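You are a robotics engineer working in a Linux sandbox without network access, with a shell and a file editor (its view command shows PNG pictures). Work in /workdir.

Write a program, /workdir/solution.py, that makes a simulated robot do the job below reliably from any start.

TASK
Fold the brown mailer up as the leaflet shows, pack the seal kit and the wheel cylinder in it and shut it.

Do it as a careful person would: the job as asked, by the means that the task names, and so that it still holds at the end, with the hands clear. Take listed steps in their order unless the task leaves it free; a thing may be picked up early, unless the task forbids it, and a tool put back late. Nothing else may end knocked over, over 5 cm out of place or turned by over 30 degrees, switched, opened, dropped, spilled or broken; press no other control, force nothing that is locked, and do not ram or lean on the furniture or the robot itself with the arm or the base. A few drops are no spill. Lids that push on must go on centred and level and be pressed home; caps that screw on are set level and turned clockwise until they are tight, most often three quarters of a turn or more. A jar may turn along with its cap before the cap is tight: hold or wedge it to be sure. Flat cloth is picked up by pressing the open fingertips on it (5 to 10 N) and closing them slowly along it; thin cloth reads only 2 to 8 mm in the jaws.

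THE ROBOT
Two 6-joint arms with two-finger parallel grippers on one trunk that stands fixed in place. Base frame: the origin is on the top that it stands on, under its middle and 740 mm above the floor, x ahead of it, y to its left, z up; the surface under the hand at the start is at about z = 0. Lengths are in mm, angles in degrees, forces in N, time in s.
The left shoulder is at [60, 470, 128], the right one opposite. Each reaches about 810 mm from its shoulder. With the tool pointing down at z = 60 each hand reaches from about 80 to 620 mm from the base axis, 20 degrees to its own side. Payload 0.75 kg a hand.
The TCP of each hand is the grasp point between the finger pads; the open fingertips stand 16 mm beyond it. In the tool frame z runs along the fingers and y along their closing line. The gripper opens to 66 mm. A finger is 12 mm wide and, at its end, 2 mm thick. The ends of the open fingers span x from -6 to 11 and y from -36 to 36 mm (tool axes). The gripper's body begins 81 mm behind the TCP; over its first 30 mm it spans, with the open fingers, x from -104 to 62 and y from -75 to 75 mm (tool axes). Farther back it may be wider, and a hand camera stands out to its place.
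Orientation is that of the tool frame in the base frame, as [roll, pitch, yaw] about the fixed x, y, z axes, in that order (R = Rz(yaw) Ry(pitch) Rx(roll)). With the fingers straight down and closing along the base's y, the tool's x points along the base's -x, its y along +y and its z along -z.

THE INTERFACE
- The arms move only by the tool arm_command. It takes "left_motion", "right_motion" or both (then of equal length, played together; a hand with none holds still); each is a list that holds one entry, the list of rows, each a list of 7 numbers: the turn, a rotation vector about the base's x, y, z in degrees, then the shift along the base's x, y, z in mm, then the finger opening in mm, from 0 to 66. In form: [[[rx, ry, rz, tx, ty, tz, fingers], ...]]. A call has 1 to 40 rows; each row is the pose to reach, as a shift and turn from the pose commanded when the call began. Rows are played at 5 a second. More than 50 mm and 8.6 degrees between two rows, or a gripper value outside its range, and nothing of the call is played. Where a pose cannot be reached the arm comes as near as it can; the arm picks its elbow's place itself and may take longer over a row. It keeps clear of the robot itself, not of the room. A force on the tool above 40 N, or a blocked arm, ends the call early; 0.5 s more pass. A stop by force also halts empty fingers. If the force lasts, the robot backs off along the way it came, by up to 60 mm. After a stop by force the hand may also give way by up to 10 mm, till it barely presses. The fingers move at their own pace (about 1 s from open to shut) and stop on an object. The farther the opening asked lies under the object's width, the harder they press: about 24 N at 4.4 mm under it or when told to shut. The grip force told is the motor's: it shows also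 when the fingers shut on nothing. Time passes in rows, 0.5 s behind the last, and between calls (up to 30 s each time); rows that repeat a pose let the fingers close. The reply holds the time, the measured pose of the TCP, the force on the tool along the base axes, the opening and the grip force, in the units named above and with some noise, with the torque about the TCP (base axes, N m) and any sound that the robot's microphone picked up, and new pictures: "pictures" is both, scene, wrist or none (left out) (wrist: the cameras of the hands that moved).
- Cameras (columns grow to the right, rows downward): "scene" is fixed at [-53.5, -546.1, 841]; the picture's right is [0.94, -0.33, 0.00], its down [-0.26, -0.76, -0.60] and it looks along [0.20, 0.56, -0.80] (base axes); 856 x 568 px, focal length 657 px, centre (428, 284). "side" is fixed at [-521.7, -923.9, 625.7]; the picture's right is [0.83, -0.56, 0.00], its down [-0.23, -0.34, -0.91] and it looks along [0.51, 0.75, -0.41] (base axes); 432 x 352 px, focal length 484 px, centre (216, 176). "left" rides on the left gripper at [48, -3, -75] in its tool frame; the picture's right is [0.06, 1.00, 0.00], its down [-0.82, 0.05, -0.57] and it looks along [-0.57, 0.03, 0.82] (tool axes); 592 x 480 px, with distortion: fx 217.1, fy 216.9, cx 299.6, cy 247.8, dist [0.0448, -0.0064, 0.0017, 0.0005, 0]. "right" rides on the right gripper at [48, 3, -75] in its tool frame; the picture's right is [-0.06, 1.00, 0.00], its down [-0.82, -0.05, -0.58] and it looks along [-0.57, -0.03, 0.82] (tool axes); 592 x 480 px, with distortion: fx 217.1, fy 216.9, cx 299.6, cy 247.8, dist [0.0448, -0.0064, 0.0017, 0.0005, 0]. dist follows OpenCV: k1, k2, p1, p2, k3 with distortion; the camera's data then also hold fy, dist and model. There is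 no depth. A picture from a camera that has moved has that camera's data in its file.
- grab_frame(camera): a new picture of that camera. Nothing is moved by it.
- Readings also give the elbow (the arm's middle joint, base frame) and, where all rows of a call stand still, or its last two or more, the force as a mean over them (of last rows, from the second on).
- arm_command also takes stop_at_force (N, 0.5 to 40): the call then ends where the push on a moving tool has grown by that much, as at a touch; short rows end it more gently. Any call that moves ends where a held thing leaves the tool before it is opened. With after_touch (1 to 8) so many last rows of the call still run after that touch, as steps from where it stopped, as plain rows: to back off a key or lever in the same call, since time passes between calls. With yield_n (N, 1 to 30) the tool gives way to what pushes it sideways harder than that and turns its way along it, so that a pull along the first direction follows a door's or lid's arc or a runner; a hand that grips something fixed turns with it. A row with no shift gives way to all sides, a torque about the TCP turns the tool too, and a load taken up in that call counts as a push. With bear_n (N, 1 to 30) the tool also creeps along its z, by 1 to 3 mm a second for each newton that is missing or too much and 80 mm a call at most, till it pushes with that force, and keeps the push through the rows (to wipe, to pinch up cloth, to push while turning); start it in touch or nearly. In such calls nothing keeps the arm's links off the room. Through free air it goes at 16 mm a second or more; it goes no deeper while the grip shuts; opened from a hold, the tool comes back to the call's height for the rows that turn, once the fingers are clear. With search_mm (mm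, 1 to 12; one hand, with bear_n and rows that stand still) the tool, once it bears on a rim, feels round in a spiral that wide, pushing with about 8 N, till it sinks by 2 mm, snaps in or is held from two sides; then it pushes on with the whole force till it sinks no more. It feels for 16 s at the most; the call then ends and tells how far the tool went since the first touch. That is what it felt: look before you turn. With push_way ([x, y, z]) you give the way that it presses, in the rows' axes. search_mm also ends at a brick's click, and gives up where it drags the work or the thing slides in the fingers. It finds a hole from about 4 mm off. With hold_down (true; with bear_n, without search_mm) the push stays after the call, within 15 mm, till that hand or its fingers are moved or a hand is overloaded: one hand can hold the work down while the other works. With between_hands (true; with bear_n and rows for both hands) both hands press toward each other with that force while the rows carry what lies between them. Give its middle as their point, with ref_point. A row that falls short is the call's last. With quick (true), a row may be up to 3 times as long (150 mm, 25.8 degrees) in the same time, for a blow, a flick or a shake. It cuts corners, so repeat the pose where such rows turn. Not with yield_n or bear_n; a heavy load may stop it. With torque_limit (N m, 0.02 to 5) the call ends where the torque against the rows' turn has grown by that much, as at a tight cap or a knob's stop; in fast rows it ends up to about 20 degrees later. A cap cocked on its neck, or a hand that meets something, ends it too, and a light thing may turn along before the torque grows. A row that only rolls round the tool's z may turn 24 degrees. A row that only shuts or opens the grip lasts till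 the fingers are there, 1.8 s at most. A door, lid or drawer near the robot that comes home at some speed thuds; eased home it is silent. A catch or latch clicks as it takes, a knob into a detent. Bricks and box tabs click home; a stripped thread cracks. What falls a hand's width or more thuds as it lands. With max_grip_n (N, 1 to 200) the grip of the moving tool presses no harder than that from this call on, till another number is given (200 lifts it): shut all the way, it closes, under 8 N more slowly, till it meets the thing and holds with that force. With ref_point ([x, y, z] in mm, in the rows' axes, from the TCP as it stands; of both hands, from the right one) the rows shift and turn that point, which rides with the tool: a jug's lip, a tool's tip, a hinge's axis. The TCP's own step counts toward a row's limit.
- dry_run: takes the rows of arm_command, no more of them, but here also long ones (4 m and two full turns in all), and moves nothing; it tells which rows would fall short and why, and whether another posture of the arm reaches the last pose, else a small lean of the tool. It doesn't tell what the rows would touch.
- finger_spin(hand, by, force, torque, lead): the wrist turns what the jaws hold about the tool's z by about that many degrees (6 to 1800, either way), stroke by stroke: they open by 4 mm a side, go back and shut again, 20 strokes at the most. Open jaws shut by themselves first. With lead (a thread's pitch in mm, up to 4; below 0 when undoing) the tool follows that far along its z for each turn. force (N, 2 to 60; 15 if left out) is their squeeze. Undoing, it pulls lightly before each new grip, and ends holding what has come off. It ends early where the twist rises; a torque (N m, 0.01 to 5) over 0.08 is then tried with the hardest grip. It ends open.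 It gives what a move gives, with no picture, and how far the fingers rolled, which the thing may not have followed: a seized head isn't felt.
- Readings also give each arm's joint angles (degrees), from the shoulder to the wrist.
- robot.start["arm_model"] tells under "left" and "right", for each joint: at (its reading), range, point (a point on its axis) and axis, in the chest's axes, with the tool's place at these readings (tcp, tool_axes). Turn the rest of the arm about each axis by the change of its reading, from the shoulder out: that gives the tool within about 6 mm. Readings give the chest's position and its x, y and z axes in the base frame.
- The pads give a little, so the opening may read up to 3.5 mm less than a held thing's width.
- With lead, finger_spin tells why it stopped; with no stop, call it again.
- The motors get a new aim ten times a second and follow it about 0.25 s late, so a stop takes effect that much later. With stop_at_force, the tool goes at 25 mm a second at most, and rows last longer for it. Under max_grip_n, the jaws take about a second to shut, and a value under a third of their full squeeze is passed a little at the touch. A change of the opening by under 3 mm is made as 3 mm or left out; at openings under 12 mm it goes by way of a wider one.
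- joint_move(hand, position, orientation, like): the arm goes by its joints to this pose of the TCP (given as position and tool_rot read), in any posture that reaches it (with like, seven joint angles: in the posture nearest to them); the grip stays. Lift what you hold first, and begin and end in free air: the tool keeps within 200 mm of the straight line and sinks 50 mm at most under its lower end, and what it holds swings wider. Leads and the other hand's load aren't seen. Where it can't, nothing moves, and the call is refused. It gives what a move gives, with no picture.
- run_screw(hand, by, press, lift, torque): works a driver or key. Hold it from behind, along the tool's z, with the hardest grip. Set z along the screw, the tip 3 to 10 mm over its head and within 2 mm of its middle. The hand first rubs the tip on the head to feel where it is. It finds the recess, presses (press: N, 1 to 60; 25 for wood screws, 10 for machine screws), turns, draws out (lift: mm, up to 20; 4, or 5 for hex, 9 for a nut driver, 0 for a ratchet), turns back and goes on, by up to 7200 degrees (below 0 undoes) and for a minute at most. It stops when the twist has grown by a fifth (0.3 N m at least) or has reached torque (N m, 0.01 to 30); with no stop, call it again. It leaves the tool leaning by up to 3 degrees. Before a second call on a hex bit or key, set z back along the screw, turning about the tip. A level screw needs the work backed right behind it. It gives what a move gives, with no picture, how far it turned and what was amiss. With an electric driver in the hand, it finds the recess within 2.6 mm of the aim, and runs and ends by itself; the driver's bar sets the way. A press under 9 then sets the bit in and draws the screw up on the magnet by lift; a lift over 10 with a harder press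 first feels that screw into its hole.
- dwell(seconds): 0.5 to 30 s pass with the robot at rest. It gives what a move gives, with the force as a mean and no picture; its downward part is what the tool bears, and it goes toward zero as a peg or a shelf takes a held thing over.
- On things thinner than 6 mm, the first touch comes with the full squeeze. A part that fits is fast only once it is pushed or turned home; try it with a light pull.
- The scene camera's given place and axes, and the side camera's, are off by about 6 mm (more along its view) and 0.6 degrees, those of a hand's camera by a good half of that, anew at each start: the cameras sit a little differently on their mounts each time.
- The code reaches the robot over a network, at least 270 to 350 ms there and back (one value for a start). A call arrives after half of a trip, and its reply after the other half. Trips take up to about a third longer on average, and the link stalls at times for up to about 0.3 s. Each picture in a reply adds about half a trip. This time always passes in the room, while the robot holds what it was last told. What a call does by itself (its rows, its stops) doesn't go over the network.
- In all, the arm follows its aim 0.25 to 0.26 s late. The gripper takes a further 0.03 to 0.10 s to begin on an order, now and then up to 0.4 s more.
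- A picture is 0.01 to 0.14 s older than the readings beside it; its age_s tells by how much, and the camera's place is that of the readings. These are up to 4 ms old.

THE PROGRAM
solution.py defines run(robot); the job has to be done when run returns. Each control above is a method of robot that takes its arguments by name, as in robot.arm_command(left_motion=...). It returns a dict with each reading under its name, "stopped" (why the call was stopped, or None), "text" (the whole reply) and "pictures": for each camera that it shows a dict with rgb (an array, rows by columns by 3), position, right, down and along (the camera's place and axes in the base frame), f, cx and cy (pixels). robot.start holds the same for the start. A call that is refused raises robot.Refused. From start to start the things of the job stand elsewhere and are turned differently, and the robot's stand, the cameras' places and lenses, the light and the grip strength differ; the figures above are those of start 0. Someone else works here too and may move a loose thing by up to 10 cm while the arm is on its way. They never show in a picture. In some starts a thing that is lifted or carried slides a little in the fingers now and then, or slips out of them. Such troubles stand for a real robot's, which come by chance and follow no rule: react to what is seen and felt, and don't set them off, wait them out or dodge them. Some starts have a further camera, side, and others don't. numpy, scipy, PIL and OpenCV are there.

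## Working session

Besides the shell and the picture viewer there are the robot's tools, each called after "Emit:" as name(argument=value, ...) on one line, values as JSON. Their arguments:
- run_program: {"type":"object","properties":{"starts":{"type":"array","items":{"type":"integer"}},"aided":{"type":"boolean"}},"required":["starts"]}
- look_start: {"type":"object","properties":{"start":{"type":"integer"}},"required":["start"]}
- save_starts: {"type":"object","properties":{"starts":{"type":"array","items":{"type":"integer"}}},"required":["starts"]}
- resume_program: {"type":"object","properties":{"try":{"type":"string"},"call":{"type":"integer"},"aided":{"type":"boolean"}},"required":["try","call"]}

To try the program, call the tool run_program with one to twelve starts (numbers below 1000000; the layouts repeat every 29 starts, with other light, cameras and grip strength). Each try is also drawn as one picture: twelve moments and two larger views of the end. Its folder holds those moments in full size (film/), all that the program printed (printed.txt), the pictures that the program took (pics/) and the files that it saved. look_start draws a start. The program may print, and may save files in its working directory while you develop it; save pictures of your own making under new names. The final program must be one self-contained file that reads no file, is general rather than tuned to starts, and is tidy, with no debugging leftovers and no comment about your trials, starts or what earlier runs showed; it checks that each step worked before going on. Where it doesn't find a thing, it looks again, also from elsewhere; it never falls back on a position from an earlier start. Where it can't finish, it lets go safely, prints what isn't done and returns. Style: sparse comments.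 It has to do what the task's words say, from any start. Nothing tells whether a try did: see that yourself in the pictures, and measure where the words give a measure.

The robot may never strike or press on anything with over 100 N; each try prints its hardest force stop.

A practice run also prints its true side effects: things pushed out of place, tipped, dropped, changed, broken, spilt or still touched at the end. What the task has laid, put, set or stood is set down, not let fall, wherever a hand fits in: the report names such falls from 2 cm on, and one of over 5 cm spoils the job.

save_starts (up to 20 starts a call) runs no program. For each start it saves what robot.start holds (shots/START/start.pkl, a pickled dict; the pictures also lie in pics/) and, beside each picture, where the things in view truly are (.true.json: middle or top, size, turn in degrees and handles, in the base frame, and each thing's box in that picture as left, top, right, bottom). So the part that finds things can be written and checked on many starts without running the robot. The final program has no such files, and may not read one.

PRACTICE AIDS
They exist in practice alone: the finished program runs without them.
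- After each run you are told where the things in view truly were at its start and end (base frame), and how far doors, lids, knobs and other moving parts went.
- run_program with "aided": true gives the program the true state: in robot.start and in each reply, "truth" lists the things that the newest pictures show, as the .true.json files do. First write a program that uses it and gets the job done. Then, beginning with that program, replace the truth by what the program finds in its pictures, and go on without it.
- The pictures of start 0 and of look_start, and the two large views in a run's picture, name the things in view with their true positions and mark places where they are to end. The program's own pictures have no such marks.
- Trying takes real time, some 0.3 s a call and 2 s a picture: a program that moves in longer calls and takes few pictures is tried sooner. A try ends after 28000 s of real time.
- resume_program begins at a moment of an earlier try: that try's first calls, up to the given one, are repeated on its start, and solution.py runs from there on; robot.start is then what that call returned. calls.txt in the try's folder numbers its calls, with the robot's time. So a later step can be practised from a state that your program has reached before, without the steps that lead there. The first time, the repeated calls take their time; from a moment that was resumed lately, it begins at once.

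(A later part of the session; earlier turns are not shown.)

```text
truly, at the end (base frame, mm): brown mailer middle [276.0, 62.0, 2.0], turned -85.0 degrees; seal kit middle [281.0, 39.0, 11.0], turned 5.0 degrees; brown mailer inside top [280.0, 62.0, 3.0], turned -85.0 degrees; wheel cylinder middle [276.0, 86.0, 16.0], turned 5.0 degrees; brown mailer left wall top middle [269.0, 147.0, 67.0], turned to 84.3 degrees (shut 90.0, open 0.0); brown mailer lid middle [276.0, 62.0, 64.0], turned to 91.5 degrees (shut 90.0, open 0.0); brown mailer left lid wing middle [271.0, 137.0, 40.0], turned to 94.2 degrees (shut 90.0, open 0.0); brown mailer left inner wall middle [269.0, 143.0, 36.0], turned to 95.0 degrees (shut 90.0, open 0.0); brown mailer left front ear middle [240.0, 144.0, 33.0], turned to 89.5 degrees (shut 90.0, open 0.0); brown mailer left outer wall middle [269.0, 150.0, 34.0], turned to 89.6 degrees (shut 90.0, open 0.0); brown mailer front wall middle [224.0, 58.0, 34.0], turned to 89.2 degrees (shut 90.0, open 0.0); brown mailer tuck flap middle [227.0, 58.0, 33.0], turned to 88.1 degrees (shut 90.0, open 0.0); brown mailer right wall top middle [282.0, -23.0, 67.0], turned to 82.7 degrees (shut 90.0, open 0.0); goods board middle [95.0, -192.0, 6.0], turned -108.0 degrees; blue shorts middle [345.0, -374.0, 33.0], its own corners (two of the hem, then the upper outer ends) [[337.0, -426.0, 1.0], [454.0, -421.0, 1.0], [468.0, -313.0, 3.0], [319.0, -286.0, 3.0]], the middle of its top edge [424.0, -358.0, 1.0], 18% lying open; brown mailer back wall middle [326.0, 66.0, 34.0], turned to 91.2 degrees (shut 90.0, open 0.0)
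truly, parts that move: brown mailer left inner wall turns from 90 (shut) to 0 (open) degrees: -0 at the start, -0 to 110.3 on the way, 95 at the end; brown mailer left wall top turns from 90 (shut) to 0 (open) degrees: -0 at the start, -0.3 to 99 on the way, 84.3 at the end; brown mailer left back ear turns from 90 (shut) to 0 (open) degrees: 0 at the start, -78.2 to 162.8 on the way, 89.5 at the end; brown mailer left outer wall turns from 90 (shut) to 0 (open) degrees: -0 at the start, -0.1 to 90.4 on the way, 89.6 at the end; brown mailer left lid wing turns from 90 (shut) to 0 (open) degrees: 0 at the start, -1.1 to 172 on the way, 94.2 at the end; brown mailer left front ear turns from 90 (shut) to 0 (open) degrees: -0 at the start, -76.4 to 164.4 on the way, 89.5 at the end; brown mailer back wall turns from 90 (shut) to 0 (open) degrees: -0 at the start, -0.4 to 163.3 on the way, 91.2 at the end; brown mailer lid turns from 90 (shut) to 0 (open) degrees: -0 at the start, -53.1 to 91.5 on the way, 91.5 at the end

start 38: the program ran to its end; ended at 1294 s after 834 calls; force stops 1, the hardest at 40 N; side effects: none; picture: runs/091_start38/film.png
truly, at the start (base frame, mm): brown mailer middle [158.0, 263.0, 2.0], turned -98.0 degrees; seal kit middle [113.0, -164.0, 20.0], turned 24.0 degrees; brown mailer inside top [162.0, 262.0, 3.0], turned -98.0 degrees; wheel cylinder middle [152.0, -252.0, 25.0], turned 24.0 degrees; brown mailer left lid wing middle [337.0, 339.0, 2.0], turned to 0.0 degrees (shut 90.0, open 0.0); brown mailer right lid wing middle [308.0, 139.0, 2.0], turned to 0.0 degrees (shut 90.0, open 0.0); brown mailer left back ear middle [255.0, 357.0, 2.0], turned to 0.0 degrees (shut 90.0, open 0.0); brown mailer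 right back ear middle [224.0, 144.0, 2.0], turned to 0.0 degrees (shut 90.0, open 0.0); brown mailer lid middle [323.0, 239.0, 2.0], turned to -0.0 degrees (shut 90.0, open 0.0); brown mailer right inner wall middle [131.0, 73.0, 2.0], turned to -0.0 degrees (shut 90.0, open 0.0); brown mailer tuck flap middle [401.0, 228.0, 2.0], turned to -0.0 degrees (shut 90.0, open 0.0); brown mailer right wall top middle [136.0, 107.0, 2.0], turned to -0.0 degrees (shut 90.0, open 0.0); brown mailer back wall middle [241.0, 251.0, 2.0], turned to -0.0 degrees (shut 90.0, open 0.0); brown mailer right outer wall middle [141.0, 143.0, 2.0], turned to -0.0 degrees (shut 90.0, open 0.0); brown mailer left outer wall middle [175.0, 382.0, 2.0], turned to -0.0 degrees (shut 90.0, open 0.0); brown mailer left wall top middle [181.0, 418.0, 2.0], turned to -0.0 degrees (shut 90.0, open 0.0)
truly, at the end (base frame, mm): brown mailer middle [272.0, 67.0, 2.0], turned -88.0 degrees; seal kit middle [273.0, 45.0, 11.0], turned -178.0 degrees; brown mailer inside top [276.0, 67.0, 3.0], turned -88.0 degrees; wheel cylinder middle [271.0, 109.0, 16.0], turned -176.0 degrees; brown mailer left wall top middle [269.0, 152.0, 67.0], turned to 80.8 degrees (shut 90.0, open 0.0); goods board middle [132.0, -205.0, 6.0], turned 24.0 degrees; brown mailer lid middle [273.0, 67.0, 64.0], turned to 91.5 degrees (shut 90.0, open 0.0); brown mailer left lid wing middle [271.0, 142.0, 40.0], turned to 93.9 degrees (shut 90.0, open 0.0); brown mailer left inner wall middle [269.0, 148.0, 36.0], turned to 98.5 degrees (shut 90.0, open 0.0); brown mailer left outer wall middle [269.0, 155.0, 34.0], turned to 89.6 degrees (shut 90.0, open 0.0); brown mailer right wall top middle [276.0, -18.0, 67.0], turned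 to 82.8 degrees (shut 90.0, open 0.0); brown mailer front wall middle [221.0, 65.0, 34.0], turned to 89.2 degrees (shut 90.0, open 0.0); brown mailer tuck flap middle [224.0, 65.0, 33.0], turned to 88.1 degrees (shut 90.0, open 0.0); brown mailer left back ear middle [297.0, 153.0, 32.0], turned to 89.5 degrees (shut 90.0, open 0.0); blue shorts middle [345.0, -374.0, 33.0], its own corners (two of the hem, then the upper outer ends) [[337.0, -426.0, 1.0], [454.0, -421.0, 1.0], [468.0, -313.0, 3.0], [319.0, -286.0, 3.0]], the middle of its top edge [424.0, -358.0, 1.0], 18% lying open; brown mailer right front ear middle [247.0, -19.0, 33.0], turned to 89.5 degrees (shut 90.0, open 0.0)
truly, parts that move: brown mailer left lid wing turns from 90 (shut) to 0 (open) degrees: 0 at the start, -0.8 to 172 on the way, 93.9 at the end; brown mailer right lid wing turns from 90 (shut) to 0 (open) degrees: 0 at the start, -12.4 to 172 on the way, 93.8 at the end; brown mailer left back ear turns from 90 (shut) to 0 (open) degrees: 0 at the start, -77.2 to 161.6 on the way, 89.5 at the end; brown mailer right back ear turns from 90 (shut) to 0 (open) degrees: 0 at the start, -77.2 to 162 on the way, 89.5 at the end; brown mailer lid turns from 90 (shut) to 0 (open) degrees: -0 at the start, -32.5 to 91.5 on the way, 91.5 at the end; brown mailer right inner wall turns from 90 (shut) to 0 (open) degrees: -0 at the start, -0 to 109.7 on the way, 96.6 at the end; brown mailer tuck flap turns from 90 (shut) to 0 (open) degrees: -0 at the start, -0 to 130.9 on the way, 88.1 at the end; brown mailer right wall top turns from 90 (shut) to 0 (open) degrees: -0 at the start, -0.4 to 98.6 on the way, 82.8 at the end
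```

```bash
cd /workdir; mkdir -p dev/old/091; cp dev/{geo,box,arm,see,track,goods,act,job,dbg}.py dev/old/091/; for d in runs/091_*; do echo -n "$d: "; awk '/^==/{s=$2} /NOT MET|BLOCKED|FAILED|ASTRAY|UNREACH|REFUSED|WRONG/{printf "%s:%s %s; ",s,$1,($1=="WRONG"?$NF:$2)}' $d/log.txt; echo; cat $d/printed.txt; done
```

```text
runs/091_start109: ear_fL:WRONG bearL=88/66; pack:UNREACHABLE right; pack:UNREACHABLE right; pack:UNREACHABLE right; pack:UNREACHABLE right; pack:UNREACHABLE right; pack:UNREACHABLE right; wingR:NOT MET; 
runs/091_start33: ear_fL:WRONG bearL=86/66; wingL:WRONG front=93/89; 
runs/091_start34: turn2:WRONG -0.1]; front_up:WRONG -0.1]; front_up:WRONG ]; front_up:WRONG 0.5]; hold_left:WRONG 0.4]; hold_left:WRONG ]; ear_b1R:WRONG ]; ear_b1R:WRONG 0.2]; ear_fR:WRONG 0.1]; side_upR:WRONG 0.3]; front_uprightR:WRONG 0.6]; back_uprightR:WRONG -0.3]; side_overR:WRONG 0.1]; cross:WRONG front=92/89; ear_fL:WRONG bearL=84/65; leave:WRONG -0.2]; pack:WRONG back=94/89; pack:UNREACHABLE right; pack:UNREACHABLE right; pack:UNREACHABLE right; pack:WRONG back=94/89; pack:WRONG ]; 
runs/091_start36: turn2:WRONG -0.2]; front_up:WRONG -0.2]; front_up:WRONG ]; front_up:WRONG -0.4]; front_over:WRONG -0.3]; hold_left:WRONG -0.5]; ear_b1R:WRONG -1.1]; ear_b1R:WRONG -1.1]; ear_b2R:WRONG -0.8]; ear_fR:WRONG ]; cross:WRONG -0.6]; cross:WRONG -0.6]; flip_left:WRONG -0.8]; flip_left:WRONG -0.8]; ear_b2L:WRONG -0.1]; ear_fL:WRONG bearL=87/68; leave:WRONG ]; pack:UNREACHABLE right; pack:WRONG -0.7]; wingR:WRONG -0.5]; wingR:WRONG -0.8]; wingL:WRONG ]; wingL:WRONG -0.4]; wingL:WRONG -0.8]; tuck_down:WRONG -0.2]; tuck_down:WRONG -0.2]; 
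runs/091_start37: ear_b2L:NOT MET; ear_fL:WRONG bearL=90/70; pack:UNREACHABLE right; wingR:NOT MET; wingL:WRONG -0.4]; 
runs/091_start38: ear_b2L:NOT MET; pack:UNREACHABLE right; pack:UNREACHABLE right; pack:UNREACHABLE right; pack:UNREACHABLE right; pack:BLOCKED Blocked; pack:UNREACHABLE right; pack:UNREACHABLE right; pack:UNREACHABLE right; pack:UNREACHABLE right; pack:UNREACHABLE right; wingL:WRONG front=93/90; 
runs/091_start46: turn1:WRONG -0.2]; turn1:WRONG -0.2]; turn1:WRONG -0.3]; turn1:WRONG ]; turn1:WRONG -0.6]; turn1:WRONG -0.2]; turn1:WRONG -0.2]; turn1:WRONG -0.4]; turn1:WRONG 0.3]; turn1:WRONG 0.3]; flips:WRONG 0.3]; flips:WRONG -0.1]; flips:WRONG -0.2]; flips:WRONG 0.3]; flips:WRONG 0.4]; flips:WRONG -0.4]; back_up:WRONG -0.4]; back_up:WRONG -0.2]; back_up:WRONG -0.2]; back_over:WRONG ]; turn2:WRONG -0.6]; turn2:WRONG 0.2]; front_up:WRONG 0.1]; hold_left:WRONG 0.1]; ear_b1R:WRONG -0.6]; ear_fR:WRONG -0.5]; pack:UNREACHABLE right; pack:UNREACHABLE right; pack:UNREACHABLE right; pack:UNREACHABLE right; pack:UNREACHABLE right; pack:BLOCKED Blocked; pack:UNREACHABLE right; pack:UNREACHABLE right; pack:UNREACHABLE right; pack:UNREACHABLE right; pack:UNREACHABLE right; pack:UNREACHABLE right; pack:UNREACHABLE right; pack:UNREACHABLE right; wingL:WRONG 0.2]; tuck_down:WRONG 0.3]; tuck_down:WRONG 0.3]; 
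runs/091_start53: ear_fL:WRONG bearL=87/66; pack:UNREACHABLE right; pack:UNREACHABLE right; pack:UNREACHABLE right; pack:UNREACHABLE right; pack:UNREACHABLE right; pack:UNREACHABLE right; wingR:NOT MET; wingR:WRONG wingR=86/69; wingR:NOT MET; tuck_down:WRONG tuck=78/67; 
runs/091_start54: flip_left:WRONG 0.1]; hold_right:WRONG 0.1]; hold_right:WRONG 0.8]; ear_b1L:WRONG 0.7]; ear_b2L:WRONG 0.1]; ear_fL:WRONG bearL=89/65; side_upL:WRONG 0.2]; pack:WRONG front=93/89; wingR:WRONG front=93/89; 
runs/091_start60: turn1:WRONG 0.4]; turn1:WRONG -0.2]; turn1:WRONG -0.2]; turn1:UNREACHABLE right; turn1:WRONG 0.1]; turn1:WRONG 0.1]; turn1:WRONG 0.4]; turn1:WRONG -0.4]; turn1:WRONG -0.1]; turn1:WRONG -0.1]; turn1:WRONG -0.2]; turn1:WRONG 0.3]; turn1:WRONG 0.3]; flips:WRONG 0.4]; flips:WRONG 0.6]; flips:WRONG 0.6]; flips:WRONG 0.1]; flips:WRONG 0.4]; flips:WRONG 0.5]; flips:BLOCKED Blocked; flips:WRONG 0.6]; flips:WRONG 0.5]; flips:WRONG -0.1]; flips:WRONG 0.4]; flips:WRONG ]; flips:BLOCKED Blocked; flips:WRONG 0.1]; flips:ASTRAY ; flips:WRONG ]; flips:WRONG 0.5]; flips:WRONG 0.3]; flips:WRONG 0.4]; flips:WRONG -0.1]; flips:WRONG ]; flips:WRONG 0.5]; back_up:WRONG 0.6]; back_up:WRONG 0.7]; back_up:WRONG -0.2]; back_over:WRONG 0.1]; turn2:WRONG 0.6]; turn2:WRONG 0.4]; front_up:WRONG 0.3]; front_up:WRONG 0.4]; front_up:WRONG 0.2]; front_over:WRONG 0.6]; hold_left:WRONG 0.4]; hold_left:WRONG front=90/86; ear_b1R:WRONG -0.2]; ear_b1R:WRONG ]; ear_b1R:WRONG -0.3]; ear_b2R:WRONG 0.1]; ear_fR:WRONG -0.2]; side_upR:WRONG ]; side_upR:WRONG 0.3]; front_uprightR:WRONG 0.1]; back_uprightR:WRONG 0.2]; side_overR:WRONG 0.4]; side_overR:WRONG 0.2]; lid_backR:WRONG 0.3]; cross:WRONG 0.2]; cross:WRONG 0.1]; flip_left:WRONG -0.1]; flip_left:WRONG 0.5]; hold_right:WRONG 0.6]; hold_right:WRONG 0.3]; ear_b1L:WRONG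 0.4]; ear_b2L:WRONG 0.2]; ear_fL:WRONG bearL=85/65; side_upL:WRONG 0.1]; side_overL:WRONG ]; side_overL:WRONG 0.8]; leave:WRONG lid=-28/-12; pack:WRONG lid=-26/-12; pack:WRONG lid=-26/-12; pack:UNREACHABLE right; pack:UNREACHABLE right; pack:WRONG 0.2]; wingR:WRONG lid=-22/-12; wingR:WRONG lid=-21/-12; wingR:WRONG -0.3]; wingL:WRONG 0.3]; wingL:WRONG 0.6]; wingL:WRONG -0.3]; tuck_down:WRONG 0.4]; tuck_down:WRONG 0.3]; close:WRONG -0.5]; close:WRONG 0.7]; 
runs/091_start69: turn1:WRONG ]; turn1:WRONG 0.7]; turn1:WRONG 0.9]; turn1:WRONG 1.1]; turn1:WRONG 1.4]; flips:WRONG 0.7]; flips:WRONG 0.7]; flips:WRONG 0.8]; back_up:WRONG 1.3]; turn2:WRONG 1.2]; front_up:WRONG 1.1]; front_up:WRONG 1.2]; front_up:WRONG 1.6]; front_over:WRONG ]; hold_left:WRONG 1.7]; hold_left:WRONG 0.9]; ear_b1R:WRONG 0.8]; ear_b1R:WRONG 1.1]; ear_b1R:WRONG 1.1]; ear_b2R:WRONG 1.2]; ear_fR:WRONG ]; side_upR:WRONG 0.9]; side_upR:WRONG 1.3]; front_uprightR:WRONG 1.4]; back_uprightR:WRONG 1.3]; side_overR:WRONG 1.1]; side_overR:WRONG ]; lid_backR:WRONG 1.2]; cross:WRONG 1.2]; cross:WRONG 1.6]; flip_left:WRONG 1.6]; flip_left:WRONG 1.6]; hold_right:WRONG 1.6]; hold_right:WRONG 1.2]; ear_b1L:WRONG 1.3]; ear_b2L:WRONG 1.2]; ear_fL:WRONG bearL=85/65; side_upL:WRONG 1.3]; side_overL:WRONG 1.3]; side_overL:WRONG 0.9]; leave:WRONG 0.9]; pack:WRONG 1.1]; pack:UNREACHABLE right; pack:WRONG 1.1]; pack:UNREACHABLE right; pack:UNREACHABLE right; pack:UNREACHABLE right; pack:UNREACHABLE right; pack:UNREACHABLE right; pack:UNREACHABLE right; pack:UNREACHABLE right; pack:WRONG 0.9]; wingR:WRONG ]; wingR:WRONG 1.3]; wingR:WRONG 1.3]; wingR:NOT MET; wingR:WRONG 0.9]; wingR:NOT MET; wingR:WRONG 1.3]; wingL:WRONG 0.8]; wingL:WRONG 1.3]; wingL:WRONG 1.3]; tuck_down:WRONG 0.5]; tuck_down:WRONG 0.8]; close:WRONG 1.5]; close:WRONG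 1.2]; 
runs/091_start72: turn2:WRONG back=93/89; ear_fL:WRONG bearL=82/66; pack:UNREACHABLE right; 
```

```bash
cd /workdir; for d in runs/091_*; do echo "$d: "; sed -n '/== pack/,/== wingR/p' $d/log.txt | grep -E 'stance|slide|sank|PLACED|grip|down r' | cut -c1-130; done
```

```text
runs/091_start109: 
  stance 31.270713225883654 0 0
  sank [ 173.4 -164.1   12.4] lag -1.1 1.0 [ 0.   6.4 12.3]
567 grip r tip [-106.  -226.    12.8] err [-0.1 -0.6 -1.1] F [2. 9. 0.] w 44.0
  slide 0
  sank [277.8  42.5   3.3] lag 0.6 4.1 [-0.2  2.6 10.3]
593 down r tip [  7.2 -23.1   3.3] err [ 3.2 -0.1  4.1] F [-0.  3. 10.] w 44.0
  PLACED seal kit (array([  4.4, -23.5,  11. ]), -178.0, 0)
  stance 74.973243120793 0 0
  sank [ 253.4 -113.6   13.7] lag -0.4 2.3 [ 1.6  2.  10.1]
617 grip r tip [ -23.5 -175.3   16.9] err [0.9 2.7 1.8] F [-2. -1.  1.] w 29.7
  slide 0
  sank [251.8  96.5   6.8] lag -8.8 -6.3 [ -7.3 -19.2  16.7]
636 down r tip [-17.   31.4   6.8] err [-0.  -0.6 -6.3] F [ -8. -19.  17.] w 29.7
  PLACED wheel cylinder (array([ 5.4, 36. , 16. ]), -178.0, 0)
runs/091_start33: 
  stance 36.05919768674287 180 0
  sank [ 125.7 -276.9   11.8] lag 0.5 4.0 [ 1.2  1.4 30.4]
586 grip r tip [-141.9 -329.8   12.5] err [ 1.6  0.9 -0.8] F [-5. -7. -0.] w 43.9
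  slide 0
  sank [277.8  30.4   3.3] lag -0.6 2.9 [0.4 2.8 9.9]
611 down r tip [  4.6 -21.7   3.3] err [0.6 1.3 2.9] F [ 0.  3. 10.] w 43.9
  PLACED seal kit (array([  0.8, -22.2,  11. ]), -1.0, 0)
  stance 68.03996374124156 180 0
  sank [ 118.6 -183.5   13. ] lag 0.3 3.4 [-1.3  2.1 20.8]
636 grip r tip [-151.9 -237.2   14. ] err [ 0.5  0.1 -0.5] F [-2. -8.  0.] w 29.9
  slide -2
  sank [259.1  85.7   6.4] lag 0.8 3.0 [0.3 3.3 7.1]
659 down r tip [-14.7  33.2   6.4] err [0.3 1.2 3. ] F [0. 3. 7.] w 29.4
  PLACED wheel cylinder (array([ 1.3, 26.7, 16. ]), 0.0, 0)
runs/091_start34: 
  stance 37.47422335648935 0 0
  sank [ 152.5 -169.6   12.4] lag -1.0 1.0 [-1.   2.3  9.6]
585 grip r tip [-120.5 -227.6   12.9] err [-0.2 -1.7 -1.1] F [2. 6. 0.] w 44.2
  slide 0
  sank [277.7  35.2   3.3] lag 0.2 2.3 [-1.4 -1.6  8.4]
610 down r tip [  6.2 -23.1   3.3] err [ 2.3 -0.1  2.3] F [-1. -2.  8.] w 44.2
  PLACED seal kit (array([  5.5, -24.3,  11. ]), 0.0, 0)
  stance 28.367148917681877 0 0
  sank [  67.1 -197.8   13.7] lag 0.3 4.1 [ 0.5 -2.6 24.3]
636 grip r tip [-210.8 -250.9   13.3] err [-1.8  0.9 -2. ] F [ -1. -12.   6.] w 30.1
  slide -4
  sank [255.9  86.5   5.3] lag -3.6 -0.6 [ 8.  19.3 12.2]
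665 down r tip [-14.5  29.9   5.3] err [-1.5 -2.1 -0.6] F [ 8. 19. 12.] w 29.4
  PLACED wheel cylinder (array([ 8.5, 24. , 16. ]), 1.0, 0)
runs/091_start36: 
  stance 53.74478102663267 180 0
  sank [  48.  -273.5   26.5] lag 3.2 6.1 [  2.2 -10.5  33.7]
  stance 54.206594973546004 180 0
  sank [  61.  -244.1   12.3] lag -1.2 0.9 [ 1.5 -1.1 18.3]
625 grip r tip [-213.3 -293.5   15.8] err [1.7 3.5 2. ] F [-2. -3. -1.] w 43.9
  slide 4
  sank [271.7  34.2   6.2] lag 0.4 3.5 [1.4 5.7 8.6]
649 down r tip [  0.1 -22.6   6.2] err [0.1 0.4 3.5] F [2. 6. 9.] w 43.9
  PLACED seal kit (array([  3.4, -18.9,  11. ]), 2.0, 0)
  stance 85.1104748070655 180 0
  sank [  42.  -183.1   13.1] lag 0.3 3.5 [ 0.1  1.6 22.7]
674 grip r tip [-233.1 -234.7   13. ] err [ 0.9  0.6 -1.6] F [ 1. -9.  5.] w 29.7
  slide -7
  sank [260.3  89.3   9.5] lag -6.4 -3.0 [ 4.1 11.1  1.5]
693 down r tip [-10.4  31.6   9.5] err [-0.4 -0.4 -3. ] F [ 4. 11.  2.] w 29.7
  PLACED wheel cylinder (array([ 9.2, 29. , 16. ]), 3.0, 0)
runs/091_start37: 
  stance 1.8854174893110747 180 0
  sank [ 141.3 -208.8   12.6] lag 0.7 2.9 [ 3.   6.9 19. ]
645 grip r tip [-130.4 -265.4   13.4] err [-0.2  0.9 -0.7] F [ -2. -10.  -0.] w 44.5
  slide 0
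  sank [273.   36.5   3.6] lag 0.7 4.2 [ 1.7  7.1 10.9]
670 down r tip [  4.6 -22.7   3.6] err [0.6 0.4 4.2] F [ 2.  7. 11.] w 44.5
  PLACED seal kit (array([ -0.4, -23.1,  11. ]), 1.0, 0)
  stance 27.870598692969114 180 0
  sank [  61.2 -163.4   13.7] lag 0.9 4.1 [-1.3  2.4 22.4]
697 grip r tip [-210.6 -219.3   13.7] err [-0.9  0.6 -1.6] F [ 0. -8.  4.] w 30.3
  slide -3
  sank [253.9  89.2   4.1] lag -12.3 -9.1 [ 8.6 23.3 16.1]
716 down r tip [-13.6  30.9   4.1] err [ 0.4 -1.1 -9.1] F [ 9. 23. 16.] w 29.9
  PLACED wheel cylinder (array([-0.5, 24.6, 16. ]), 1.0, 0)
runs/091_start38: 
  stance 43.25005194991939 180 0
  sank [ 113.9 -166.8   12.3] lag 1.3 4.5 [ 2.2  5.9 18.7]
615 grip r tip [-165.1 -219.8   13.1] err [-0.8 -1.1 -0.7] F [ 4.  5. -0.] w 44.2
  slide 0
  sank [271.2  38.3   3.9] lag 0.5 3.0 [3.2 8.1 9. ]
640 down r tip [  4.3 -22.3   3.9] err [0.3 0.8 3. ] F [4. 8. 9.] w 44.0
  PLACED seal kit (array([ -1.7, -20.3,  11. ]), -177.0, 0)
  stance 50.744860566722345 180 0
  sank [ 168.6 -237.6   13.4] lag 0.6 3.7 [-1.7 -0.2 27.8]
665 grip r tip [-112.8 -293.    13.7] err [ 0.5 -0.8 -1.1] F [2. 6. 0.] w 30.1
  slide -1
  sank [247.   96.    5.3] lag -2.1 1.5 [ 6.9 18.8 13.2]
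689 down r tip [-16.9  34.8   5.3] err [-0.9  2.9  1.5] F [ 8. 18. 13.] w 29.4
  PLACED wheel cylinder (array([-0.6, 41. , 16. ]), -176.0, 0)
runs/091_start46: 
  stance 8.907758464171039 180 0
  sank [ 139.5 -210.8   12.3] lag 1.1 4.5 [ 1.6  1.5 20.2]
586 grip r tip [-135.2 -268.9   12.5] err [ 0.5  1.7 -1.4] F [-4. -9.  2.] w 44.3
  slide 1
  sank [269.   41.7   3.3] lag 0.2 2.3 [-0.9 -1.6  9.6]
610 down r tip [  2.  -22.5   3.3] err [-1.   0.5  2.3] F [-1. -2. 10.] w 44.3
  PLACED seal kit (array([ -1. , -22.1,  11. ]), 3.0, 0)
  stance 66.54775595438326 180 -8
  sank [  52.4 -180.7   12.8] lag -0.2 3.1 [-0.1 -1.1 24.9]
635 grip r tip [-225.4 -233.2   13.1] err [-0.1  0.8 -1.2] F [2. 8. 0.] w 29.9
  slide -3
  sank [253.1  95.6   4.8] lag 3.9 5.2 [ 7.2 19.9 11.6]
661 down r tip [-12.9  33.9   4.8] err [1.1 2.  5.2] F [ 8. 20. 12.] w 29.5
  PLACED wheel cylinder (array([ 2.8, 28.8, 16. ]), 1.0, 0)
runs/091_start53: 
  stance 2.482089307042364 180 0
  sank [ 142.2 -207.8   11.9] lag 0.9 4.1 [ 0.3  1.3 19.7]
591 grip r tip [-125.7 -268.    15.6] err [-0.   5.   2.2] F [-3. -6. -1.] w 44.0
  slide 4
  sank [272.1  42.4   6.4] lag 1.6 4.1 [0.6 5.8 8.1]
615 down r tip [  2.8 -22.3   6.4] err [2.9 0.7 4.1] F [1. 6. 8.] w 44.0
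  PLACED seal kit (array([  2.8, -20.7,  11. ]), 0.0, 0)
  stance 27.672147914837367 180 0
  sank [  61.3 -161.3   12.9] lag 0.4 3.3 [-0.6  1.  21.1]
640 grip r tip [-207.5 -223.6   15.3] err [-0.6  3.5  1. ] F [ 0. -4. -0.] w 29.8
  slide 1
  sank [249.6  95.4   6.8] lag -8.5 -5.4 [ -5.6 -14.    7. ]
659 down r tip [-19.4  30.    6.8] err [-1.4 -2.  -5.4] F [ -6. -14.   7.] w 29.4
  PLACED wheel cylinder (array([ 0. , 24.6, 16. ]), 2.0, 0)
runs/091_start54: 
  stance 37.644647120157835 180 0
  sank [  62.8 -221.4   12.4] lag 0.2 2.8 [ 1.1  0.3 19. ]
589 grip r tip [-202.5 -282.1   12.5] err [-0.4 -1.6 -1.4] F [-0.  7. -0.] w 44.0
  slide 0
  sank [277.   33.1   2.8] lag -1.0 1.8 [-2.3 -4.4  9. ]
614 down r tip [  7.1 -22.8   2.8] err [3.1 0.2 1.8] F [-2. -4.  9.] w 44.0
  PLACED seal kit (array([  3.1, -25.9,  11. ]), 178.0, 0)
  stance 58.607132228370894 0 0
  stance 42.924101443308004 180 0
  sank [ 130.3 -280.2   13.4] lag 1.2 3.8 [-2.8  1.5 27.8]
648 grip r tip [-134.9 -339.1   14.1] err [ 1.1 -1.4 -0.8] F [-1.  0. -0.] w 30.3
  slide -6
  sank [256.3  90.6   6.7] lag -5.3 -2.6 [2.4 5.8 7.3]
669 down r tip [-11.7  34.    6.7] err [-0.7  2.  -2.6] F [2. 6. 7.] w 29.6
  PLACED wheel cylinder (array([ 4.9, 36.7, 16. ]), 178.0, 0)
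runs/091_start60: 
  stance 9.657977094593136 0 0
  sank [ 103.8 -226.3   12.5] lag 0.1 2.9 [ 1.7  3.1 14.2]
794 grip r tip [-166.2 -284.1   12.6] err [ 0.9  0.7 -1.4] F [-0. -1.  7.] w 44.4
  slide 0
  sank [272.6  38.3   3.1] lag -0.3 2.0 [1.1 5.6 9.9]
819 down r tip [  3.7 -22.4   3.1] err [-0.3  0.6  2. ] F [ 1.  6. 10.] w 44.4
  PLACED seal kit (array([  7. , -22.7,  11. ]), 1.0, 0)
  stance 13.641197012440356 0 0
  sank [  15.  -207.9   13.5] lag 0.6 3.9 [-1.2 -2.2 24.1]
843 grip r tip [-256.5 -265.4   13.9] err [ 0.   0.5 -1.1] F [ 2. -6.  3.] w 30.2
  slide -9
  sank [258.7  89.9   5.7] lag -8.1 -5.5 [ -5.3 -13.7   7.7]
863 down r tip [-10.3  30.6   5.7] err [-2.3 -1.4 -5.5] F [ -5. -14.   8.] w 29.8
  PLACED wheel cylinder (array([10.9, 25.5, 16. ]), 0.0, 0)
runs/091_start69: 
  stance 9.155132389874282 180 0
  stance 103.11348602640562 180 8
  sank [ 166.8 -164.9   16.9] lag 0.5 3.6 [ 1.3  5.4 15. ]
572 grip r tip [-103.1 -222.8   20.7] err [1.3 3.8 2.3] F [-1. -7. -1.] w 44.8
  slide 5
  sank [271.8  38.9  13.6] lag -0.3 2.8 [-2.   1.1  9.1]
591 down r tip [  0.3 -23.1  13.6] err [ 1.3 -0.1  2.8] F [-2.  1.  9.] w 44.8
  PLACED seal kit (array([  2.4, -29. ,  11. ]), -1.0, 0)
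  stance 64.57619086388978 180 -8
  sank [  71.3 -158.    13. ] lag 0.5 3.4 [ 1.8  1.3 24.9]
618 grip r tip [-201.1 -215.5   15.9] err [-0.5  4.2  1.4] F [-2. -8. -0.] w 29.7
  slide -1
  sank [254.8  95.7   8.7] lag -5.7 -3.7 [ 4.3 10.   2.8]
637 down r tip [-16.8  32.9   8.7] err [-0.8  0.9 -3.7] F [ 4. 10.  3.] w 29.4
  PLACED wheel cylinder (array([ 7.4, 21.1, 16. ]), -3.0, 0)
runs/091_start72: 
  stance 9.277493749830318 180 0
  sank [ 151.8 -273.2   12.4] lag -0.9 2.8 [-0.6 -0.4 26.1]
578 grip r tip [-116.8 -330.4   13.3] err [ 0.   1.1 -0.6] F [-2. -3.  0.] w 44.0
  slide 0
  sank [271.8  35.3   4.1] lag -0.3 3.0 [-0.6 -0.2  9. ]
603 down r tip [  2.5 -22.9   4.1] err [-1.5  0.1  3. ] F [-1. -0.  9.] w 44.0
  PLACED seal kit (array([ -0.3, -24.1,  11. ]), 0.0, 0)
  stance 19.83155066292893 180 0
  sank [  67.1 -237.2   13.6] lag 0.9 4.0 [-1.7 -4.5 31.7]
633 grip r tip [-201.8 -294.    13.6] err [-0.4  1.9 -1.5] F [  1. -10.   4.] w 30.0
  slide -2
  sank [254.   88.5   4.7] lag -7.8 -4.7 [ 8.5 22.8 10.6]
653 down r tip [-15.2  30.7   4.7] err [-0.2 -1.2 -4.7] F [ 8. 23. 11.] w 29.6
  PLACED wheel cylinder (array([ 2.9, 23.3, 16. ]), 1.0, 0)
```

View /workdir/runs/091_start69/film.png

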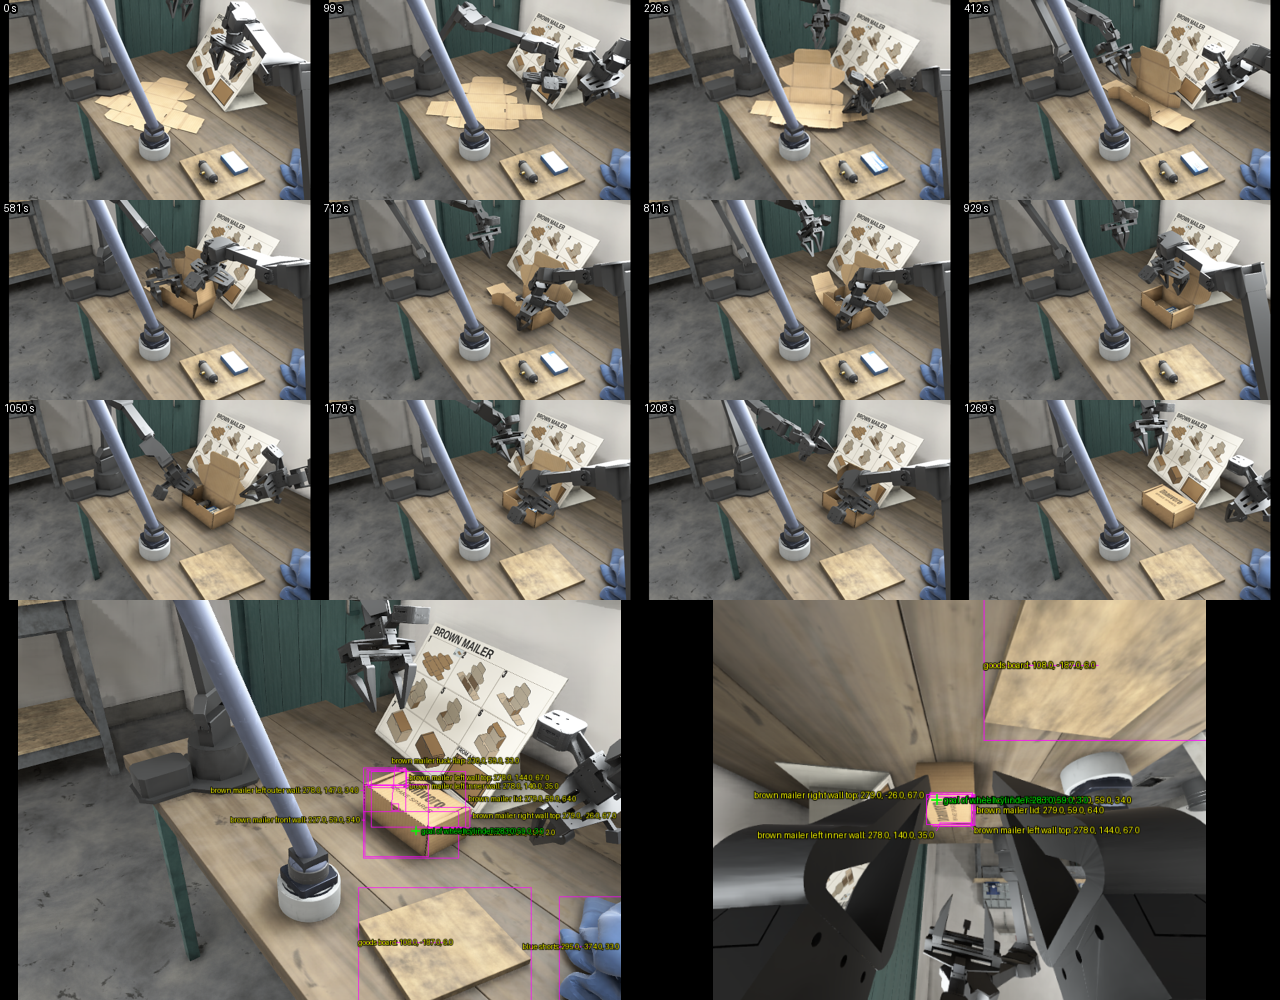

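```bash
cd /workdir; for s in 46 37 109; do echo "-- $s"; sed -n '/== pack/,/== wingR/p' runs/091_start$s/log.txt | sed -n '/PLACED seal/,$p' | cut -c1-200; done
```

```text
-- 46
  PLACED seal kit (array([ -1. , -22.1,  11. ]), 3.0, 0)
  sight error [2.8 3.5 0. ] -1
  seek wheel cylinder [[array([  51.6, -198. ,   12. ]), np.float64(82.18830868181269)]]
  stance 66.54775595438326 180 -8
  sight error [2.4 2.2 0. ] 0
  sight 115 [[array([  50.4, -197.5,   12. ]), np.float64(83.00723907596712)]]
  sight error [2.2 2.2 0. ] 0
  sight 72 [[array([  50.4, -197.3,   12. ]), np.float64(83.00526309887522)]]
  sank [  52.4 -180.7   12.8] lag -0.2 3.1 [-0.1 -1.1 24.9]
635 grip r tip [-225.4 -233.2   13.1] err [-0.1  0.8 -1.2] F [2. 8. 0.] w 29.9
637 lifted t 1010.4 ([264.0, 64.0, 2.0], 2.0, 0) lid=-12 tuck=16 fearL=90 bearL=90 outerL=90 topL=80 innerL=100 fearR=89 outerR=90 topR=82
UNREACHABLE right [247.3  95.2  91.8] [  69.1   59.    15.6    8.3  101.3 -113.3] 1.7439750238565495
  seen 0.88 1
643 look t 1017.9 ([264.0, 64.0, 2.0], 2.0, 0) front=89 back=89 lid=-12 fearL=90 bearL=90 outerL=90 topL=80 innerL=100 fearR=89 topR=82 innerR=97
  fine [ 3.2 -2.  -0. ]
  slide -3
  sank [253.1  95.6   4.8] lag 3.9 5.2 [ 7.2 19.9 11.6]
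661 down r tip [-12.9  33.9   4.8] err [1.1 2.  5.2] F [ 8. 20. 12.] w 29.5
665 goods t 1045.3 ([265.0, 63.0, 2.0], 2.0, 0) front=89 back=89 lid=-12 tuck=16 fearL=90 bearL=90 outerL=90 topL=80 innerL=100 topR=82 innerR=97
  PLACED wheel cylinder (array([ 2.8, 28.8, 16. ]), 1.0, 0)
UNREACHABLE right [243.7  69.7  99.5] [  68.6   63.9    3.5    8.5  111.6 -112.3] 8.715192421299859
UNREACHABLE right [235.6  46.6 109.6] [  68.6   62.5    3.5    8.5  116.2 -112.2] 17.848682086025015
UNREACHABLE right [227.5  23.5 119.8] [  68.6   61.2    3.5    8.6  120.6 -112. ] 26.625458711233037
UNREACHABLE right [219.3   0.4 130. ] [  68.6   59.8    3.5    8.7  124.5 -111.9] 33.845981601084716
  BLOCKED Blocked
668 blocked t 1045.3 ([265.0, 63.0, 2.0], 2.0, 0) front=89 back=89 lid=-12 tuck=16 fearL=90 bearL=90 outerL=90 topL=80 innerL=100 topR=82 innerR=97
UNREACHABLE right [252.5  91.9 101. ] [  68.5   62.2    7.4    8.4  106.1 -112.6] 2.326516215329761
UNREACHABLE right [253.2  91.1 112.7] [  68.4   53.2   23.3    8.2   98.9 -113.3] 5.1859797050625644
UNREACHABLE right [253.9  90.2 124.4] [  68.3   54.6   18.5    8.3  102.  -113.1] 5.215538404419532
UNREACHABLE right [254.3  89.2 136.3] [  68.2   58.     9.4    8.4  107.9 -112.7] 11.536918507471185
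UNREACHABLE right [254.8  88.1 148.2] [  68.2   58.5    6.4    8.4  110.5 -112.6] 14.281752616895162
UNREACHABLE right [255.3  87.1 160.2] [  68.    58.7    3.5    8.6  111.5 -112.4] 10.849797626052265
UNREACHABLE right [255.8  86.  172.1] [  67.9   50.1   18.5    8.4  104.  -113.1] 12.36988210512165
UNREACHABLE right [256.3  85.  184. ] [  67.9   56.5    3.5    8.7  112.4 -112.3] 13.95960452542478
  seen 0.94 1
674 look t 1053.0 ([265.0, 63.0, 2.0], 2.0, 0) front=89 back=89 lid=-12 tuck=16 fearL=90 bearL=90 outerL=90 topL=80 innerL=100 topR=82
  fine [ 2.7 -2.7 -0.5]
  seen 0.94 1
679 look t 1061.0 ([265.0, 63.0, 2.0], 2.0, 0) fearL=90 outerL=90 topL=80 innerL=100 fearR=90 bearR=89 outerR=90 topR=82 innerR=97
  fine [ 2.1 -3.3 -0.4]
== wingR
-- 37
  PLACED seal kit (array([ -0.4, -23.1,  11. ]), 1.0, 0)
  sight error [0.7 2.4 0. ] -1
  seek wheel cylinder [[array([  55.3, -179.5,   12. ]), np.float64(71.21476326235609)]]
  stance 27.870598692969114 180 0
  sight error [-0.5  3.2  0. ] -1
  sight 115 [[array([  56.4, -178.5,   12. ]), np.float64(71.40446967989186)]]
  sight error [-0.6  2.9  0. ] -1
  sight 72 [[array([  56.1, -178.4,   12. ]), np.float64(71.47868811875121)]]
  sank [  61.2 -163.4   13.7] lag 0.9 4.1 [-1.3  2.4 22.4]
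697 grip r tip [-210.6 -219.3   13.7] err [-0.9  0.6 -1.6] F [ 0. -8.  4.] w 30.3
699 lifted t 1096.4 ([265.0, 60.0, 2.0], 1.0, 0) lid=-12 tuck=16 fearL=90 outerL=90 topL=82 innerL=98 fearR=90 outerR=90 topR=81 innerR=98
  seen 0.84 1
705 look t 1105.1 ([265.0, 60.0, 2.0], 1.0, 0) front=89 back=89 lid=-12 fearL=90 bearL=90 outerL=90 topL=82 innerL=98 fearR=90 outerR=90 topR=81 innerR=98
  fine [ 2.8 -1.6 -0.4]
  slide -3
  sank [253.9  89.2   4.1] lag -12.3 -9.1 [ 8.6 23.3 16.1]
716 down r tip [-13.6  30.9   4.1] err [ 0.4 -1.1 -9.1] F [ 9. 23. 16.] w 29.9
UNREACHABLE right [253.4  90.2 103.2] [  69.7   58.1   16.3    3.5  103.4 -109.4] 2.664061200033618
720 goods t 1125.9 ([265.0, 60.0, 2.0], 1.0, 0) front=89 back=89 lid=-12 tuck=16 fearL=90 bearL=90 outerL=90 topL=82 innerL=98 topR=81 innerR=98
  PLACED wheel cylinder (array([-0.5, 24.6, 16. ]), 1.0, 0)
  seen 0.87 1
725 look t 1132.5 ([265.0, 60.0, 2.0], 1.0, 0) tuck=16 fearL=90 outerL=90 topL=82 innerL=98 fearR=90 bearR=90 outerR=90 topR=81 innerR=98
  fine [ 2.8 -1.3 -0.3]
== wingR
-- 109
  PLACED seal kit (array([  4.4, -23.5,  11. ]), -178.0, 0)
  sight error [3.  1.6 0. ] -2
  seek wheel cylinder [[array([ 257.4, -130.9,   12. ]), np.float64(-71.62985258360976)]]
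  stance 74.973243120793 0 0
  sight error [3.1 1.3 0. ] -1
  sight 115 [[array([ 257.6, -130.8,   12. ]), np.float64(-71.07371398813285)]]
  sight error [3.3 1.  0. ] -1
  sight 72 [[array([ 257.8, -130.5,   12. ]), np.float64(-71.21617572466297)]]
  sank [ 253.4 -113.6   13.7] lag -0.4 2.3 [ 1.6  2.  10.1]
617 grip r tip [ -23.5 -175.3   16.9] err [0.9 2.7 1.8] F [-2. -1.  1.] w 29.7
619 lifted t 1016.5 ([270.0, 64.0, 2.0], 3.0, 0) front=89 lid=-11 tuck=15 topL=80 fearR=90 bearR=90 outerR=90 topR=81 innerR=99
UNREACHABLE right [251.1  96.4  92.7] [  70.    63.7    6.7    5.4  104.2 -112.7] 2.643228084573323
  seen 0.89 1
625 look t 1023.8 ([270.0, 64.0, 2.0], 3.0, 0) front=89 back=89 lid=-11 fearL=90 bearL=90 outerL=90 topL=80 innerL=99 fearR=90 topR=81 innerR=99
  fine [ 0.2  1.8 -0.6]
UNREACHABLE right [251.8  97.   87.7] [  70.    63.6    7.8    5.4  103.2 -112.6] 1.7190806627800441
UNREACHABLE right [251.8  97.   87.7] [  70.    63.6    7.8    5.4  103.2 -112.6] 1.719080662786027
UNREACHABLE right [251.8  97.   87.7] [  70.    63.6    7.8    5.4  103.2 -112.6] 1.7190806627940276
  slide 0
  sank [251.8  96.5   6.8] lag -8.8 -6.3 [ -7.3 -19.2  16.7]
636 down r tip [-17.   31.4   6.8] err [-0.  -0.6 -6.3] F [ -8. -19.  17.] w 29.7
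637 >> right hand out of reach, approached as far as the arm can: row 1 (row 1: the arm is stretched; short by 0.0 mm and 3.0 degrees)
UNREACHABLE right [252.1  96.6  82.2] [  70.    64.2    7.7    5.2  103.2 -112.5] 1.7900982752178152
UNREACHABLE right [252.1  96.6  97.2] [  70.    64.9    3.5    5.3  106.5 -112.2] 5.805646311875066
640 goods t 1044.8 ([271.0, 64.0, 2.0], 3.0, 0) front=89 back=89 lid=-11 tuck=15 fearL=90 bearL=90 outerL=90 topL=80 innerL=99 topR=81 innerR=99
  PLACED wheel cylinder (array([ 5.4, 36. , 16. ]), -178.0, 0)
  seen 0.94 1
645 look t 1051.7 ([271.0, 64.0, 2.0], 3.0, 0) fearL=90 outerL=90 topL=80 innerL=99 fearR=90 bearR=90 outerR=90 topR=81 innerR=99
  fine [-0.7  1.8 -0.6]
== wingR
```

```bash
cd /workdir; for s in 36 69 54; do echo "-- $s"; sed -n '/== pack/,/== wingR/p' runs/091_start$s/log.txt | grep -E 'seek|stance|sight|sank|>>' | cut -c1-200; done
```

```text
-- 36
  seek seal kit []
  sight error [ 4.6 -1.4  0. ] 0
  seek seal kit [[array([  51.2, -273.9,   12. ]), np.float64(16.341721669668786)]]
  stance 53.74478102663267 180 0
  sight error [ 3.2 -0.2  0. ] -1
  sight 115 [[array([  52.9, -274.7,   12. ]), np.float64(15.31877785908593)]]
  sight error [ 2.9 -0.6  0. ] -1
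  sight 72 [[array([  53. , -274.3,   12. ]), np.float64(15.404991425638517)]]
  sank [  48.  -273.5   26.5] lag 3.2 6.1 [  2.2 -10.5  33.7]
  sight 72 []
  seek seal kit []
  sight error [ 3.9 -0.7  0. ] 0
  seek seal kit [[array([  62.1, -243.3,   12. ]), np.float64(14.616919522902979)]]
  stance 54.206594973546004 180 0
  sight error [2.4 0.6 0. ] -1
  sight 115 [[array([  63.9, -244.2,   12. ]), np.float64(13.84295260094735)]]
  sight error [2.  0.7 0. ] -1
  sight 72 [[array([  64.2, -244.2,   12. ]), np.float64(14.274450797306256)]]
  sank [  61.  -244.1   12.3] lag -1.2 0.9 [ 1.5 -1.1 18.3]
  sank [271.7  34.2   6.2] lag 0.4 3.5 [1.4 5.7 8.6]
  sight error [5.3 0.1 0. ] -2
  seek wheel cylinder [[array([  25.7, -188.8,   12. ]), np.float64(14.29700860398663)]]
  stance 85.1104748070655 180 0
  sight error [ 3.4 -0.4  0. ] -1
  sight 115 [[array([  27.4, -187.8,   12. ]), np.float64(15.481377604446731)]]
  sight error [ 3.2 -0.2  0. ] -1
  sight 72 [[array([  27.7, -187.9,   12. ]), np.float64(15.292929856941711)]]
  sank [  42.  -183.1   13.1] lag 0.3 3.5 [ 0.1  1.6 22.7]
  sank [260.3  89.3   9.5] lag -6.4 -3.0 [ 4.1 11.1  1.5]
-- 69
  sight error [-6.2  4.2  0. ] 1
  seek seal kit [[array([ 157.3, -190.7,   12. ]), np.float64(80.4162255153625)]]
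  stance 9.155132389874282 180 0
  sight error [-6.9  4.7  0. ] 1
  sight 115 [[array([ 158. , -190.1,   12. ]), np.float64(80.08959226490666)]]
  sight error [-6.9  4.4  0. ] 1
  sight 72 [[array([ 167.6, -161.1,   12. ]), np.float64(80.13580524572738)]]
  sight error [-6.1  3.5  0. ] 2
  seek seal kit [[array([ 166.6, -161.6,   12. ]), np.float64(80.77532957748389)]]
  stance 103.11348602640562 180 8
  sight error [-6.4  4.1  0. ] 1
  sight 115 [[array([ 167.3, -161.5,   12. ]), np.float64(80.4209084041063)]]
  sight error [-6.   5.1  0. ] 1
  sight 72 [[array([ 168.2, -162.1,   12. ]), np.float64(80.4230616211483)]]
  sank [ 166.8 -164.9   16.9] lag 0.5 3.6 [ 1.3  5.4 15. ]
  sank [271.8  38.9  13.6] lag -0.3 2.8 [-2.   1.1  9.1]
  sight error [-3.   5.3  0. ] 1
  seek wheel cylinder [[array([  70.2, -177.3,   12. ]), np.float64(80.30641154091605)]]
  stance 64.57619086388978 180 -8
  sight error [-4.6  4.   0. ] 1
  sight 115 [[array([  69.2, -175.5,   12. ]), np.float64(80.46021113725529)]]
  sight error [-4.6  3.9  0. ] 1
  sight 72 [[array([  69.1, -175.5,   12. ]), np.float64(80.34636145498587)]]
  sank [  71.3 -158.    13. ] lag 0.5 3.4 [ 1.8  1.3 24.9]
  sank [254.8  95.7   8.7] lag -5.7 -3.7 [ 4.3 10.   2.8]
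-- 54
  sight error [ 3.7 -0.2  0. ] -1
  seek seal kit [[array([  63.2, -220. ,   12. ]), np.float64(34.46499186328785)]]
  stance 37.644647120157835 180 0
  sight error [ 5.3 -0.8  0. ] 1
  sight 115 [[array([  64.8, -219.7,   12. ]), np.float64(36.06880780936393)]]
  sight error [ 5.5 -0.3  0. ] 2
  sight 72 [[array([  64.7, -219.1,   12. ]), np.float64(36.626409752212616)]]
  sank [  62.8 -221.4   12.4] lag 0.2 2.8 [ 1.1  0.3 19. ]
  sank [277.   33.1   2.8] lag -1.0 1.8 [-2.3 -4.4  9. ]
  sight error [418.6 -87.9   0. ] 61
  seek wheel cylinder [[array([ 504.5, -127.6,   12. ]), np.float64(-84.00756067180636)]]
  stance 58.607132228370894 0 0
  sight 115 []
  seek wheel cylinder []
  sight error [ 5.7 -0.9  0. ] 1
  seek wheel cylinder [[array([ 116.4, -293.1,   12. ]), np.float64(35.812915307080175)]]
  stance 42.924101443308004 180 0
  sight error [ 6.3 -0.5  0. ] 0
  sight 115 [[array([ 116.7, -292.5,   12. ]), np.float64(35.249959459071604)]]
  sight error [ 6.9 -0.6  0. ] 0
  sight 72 [[array([ 117.2, -292.2,   12. ]), np.float64(35.1203811770618)]]
  sank [ 130.3 -280.2   13.4] lag 1.2 3.8 [-2.8  1.5 27.8]
  sank [256.3  90.6   6.7] lag -5.3 -2.6 [2.4 5.8 7.3]
```

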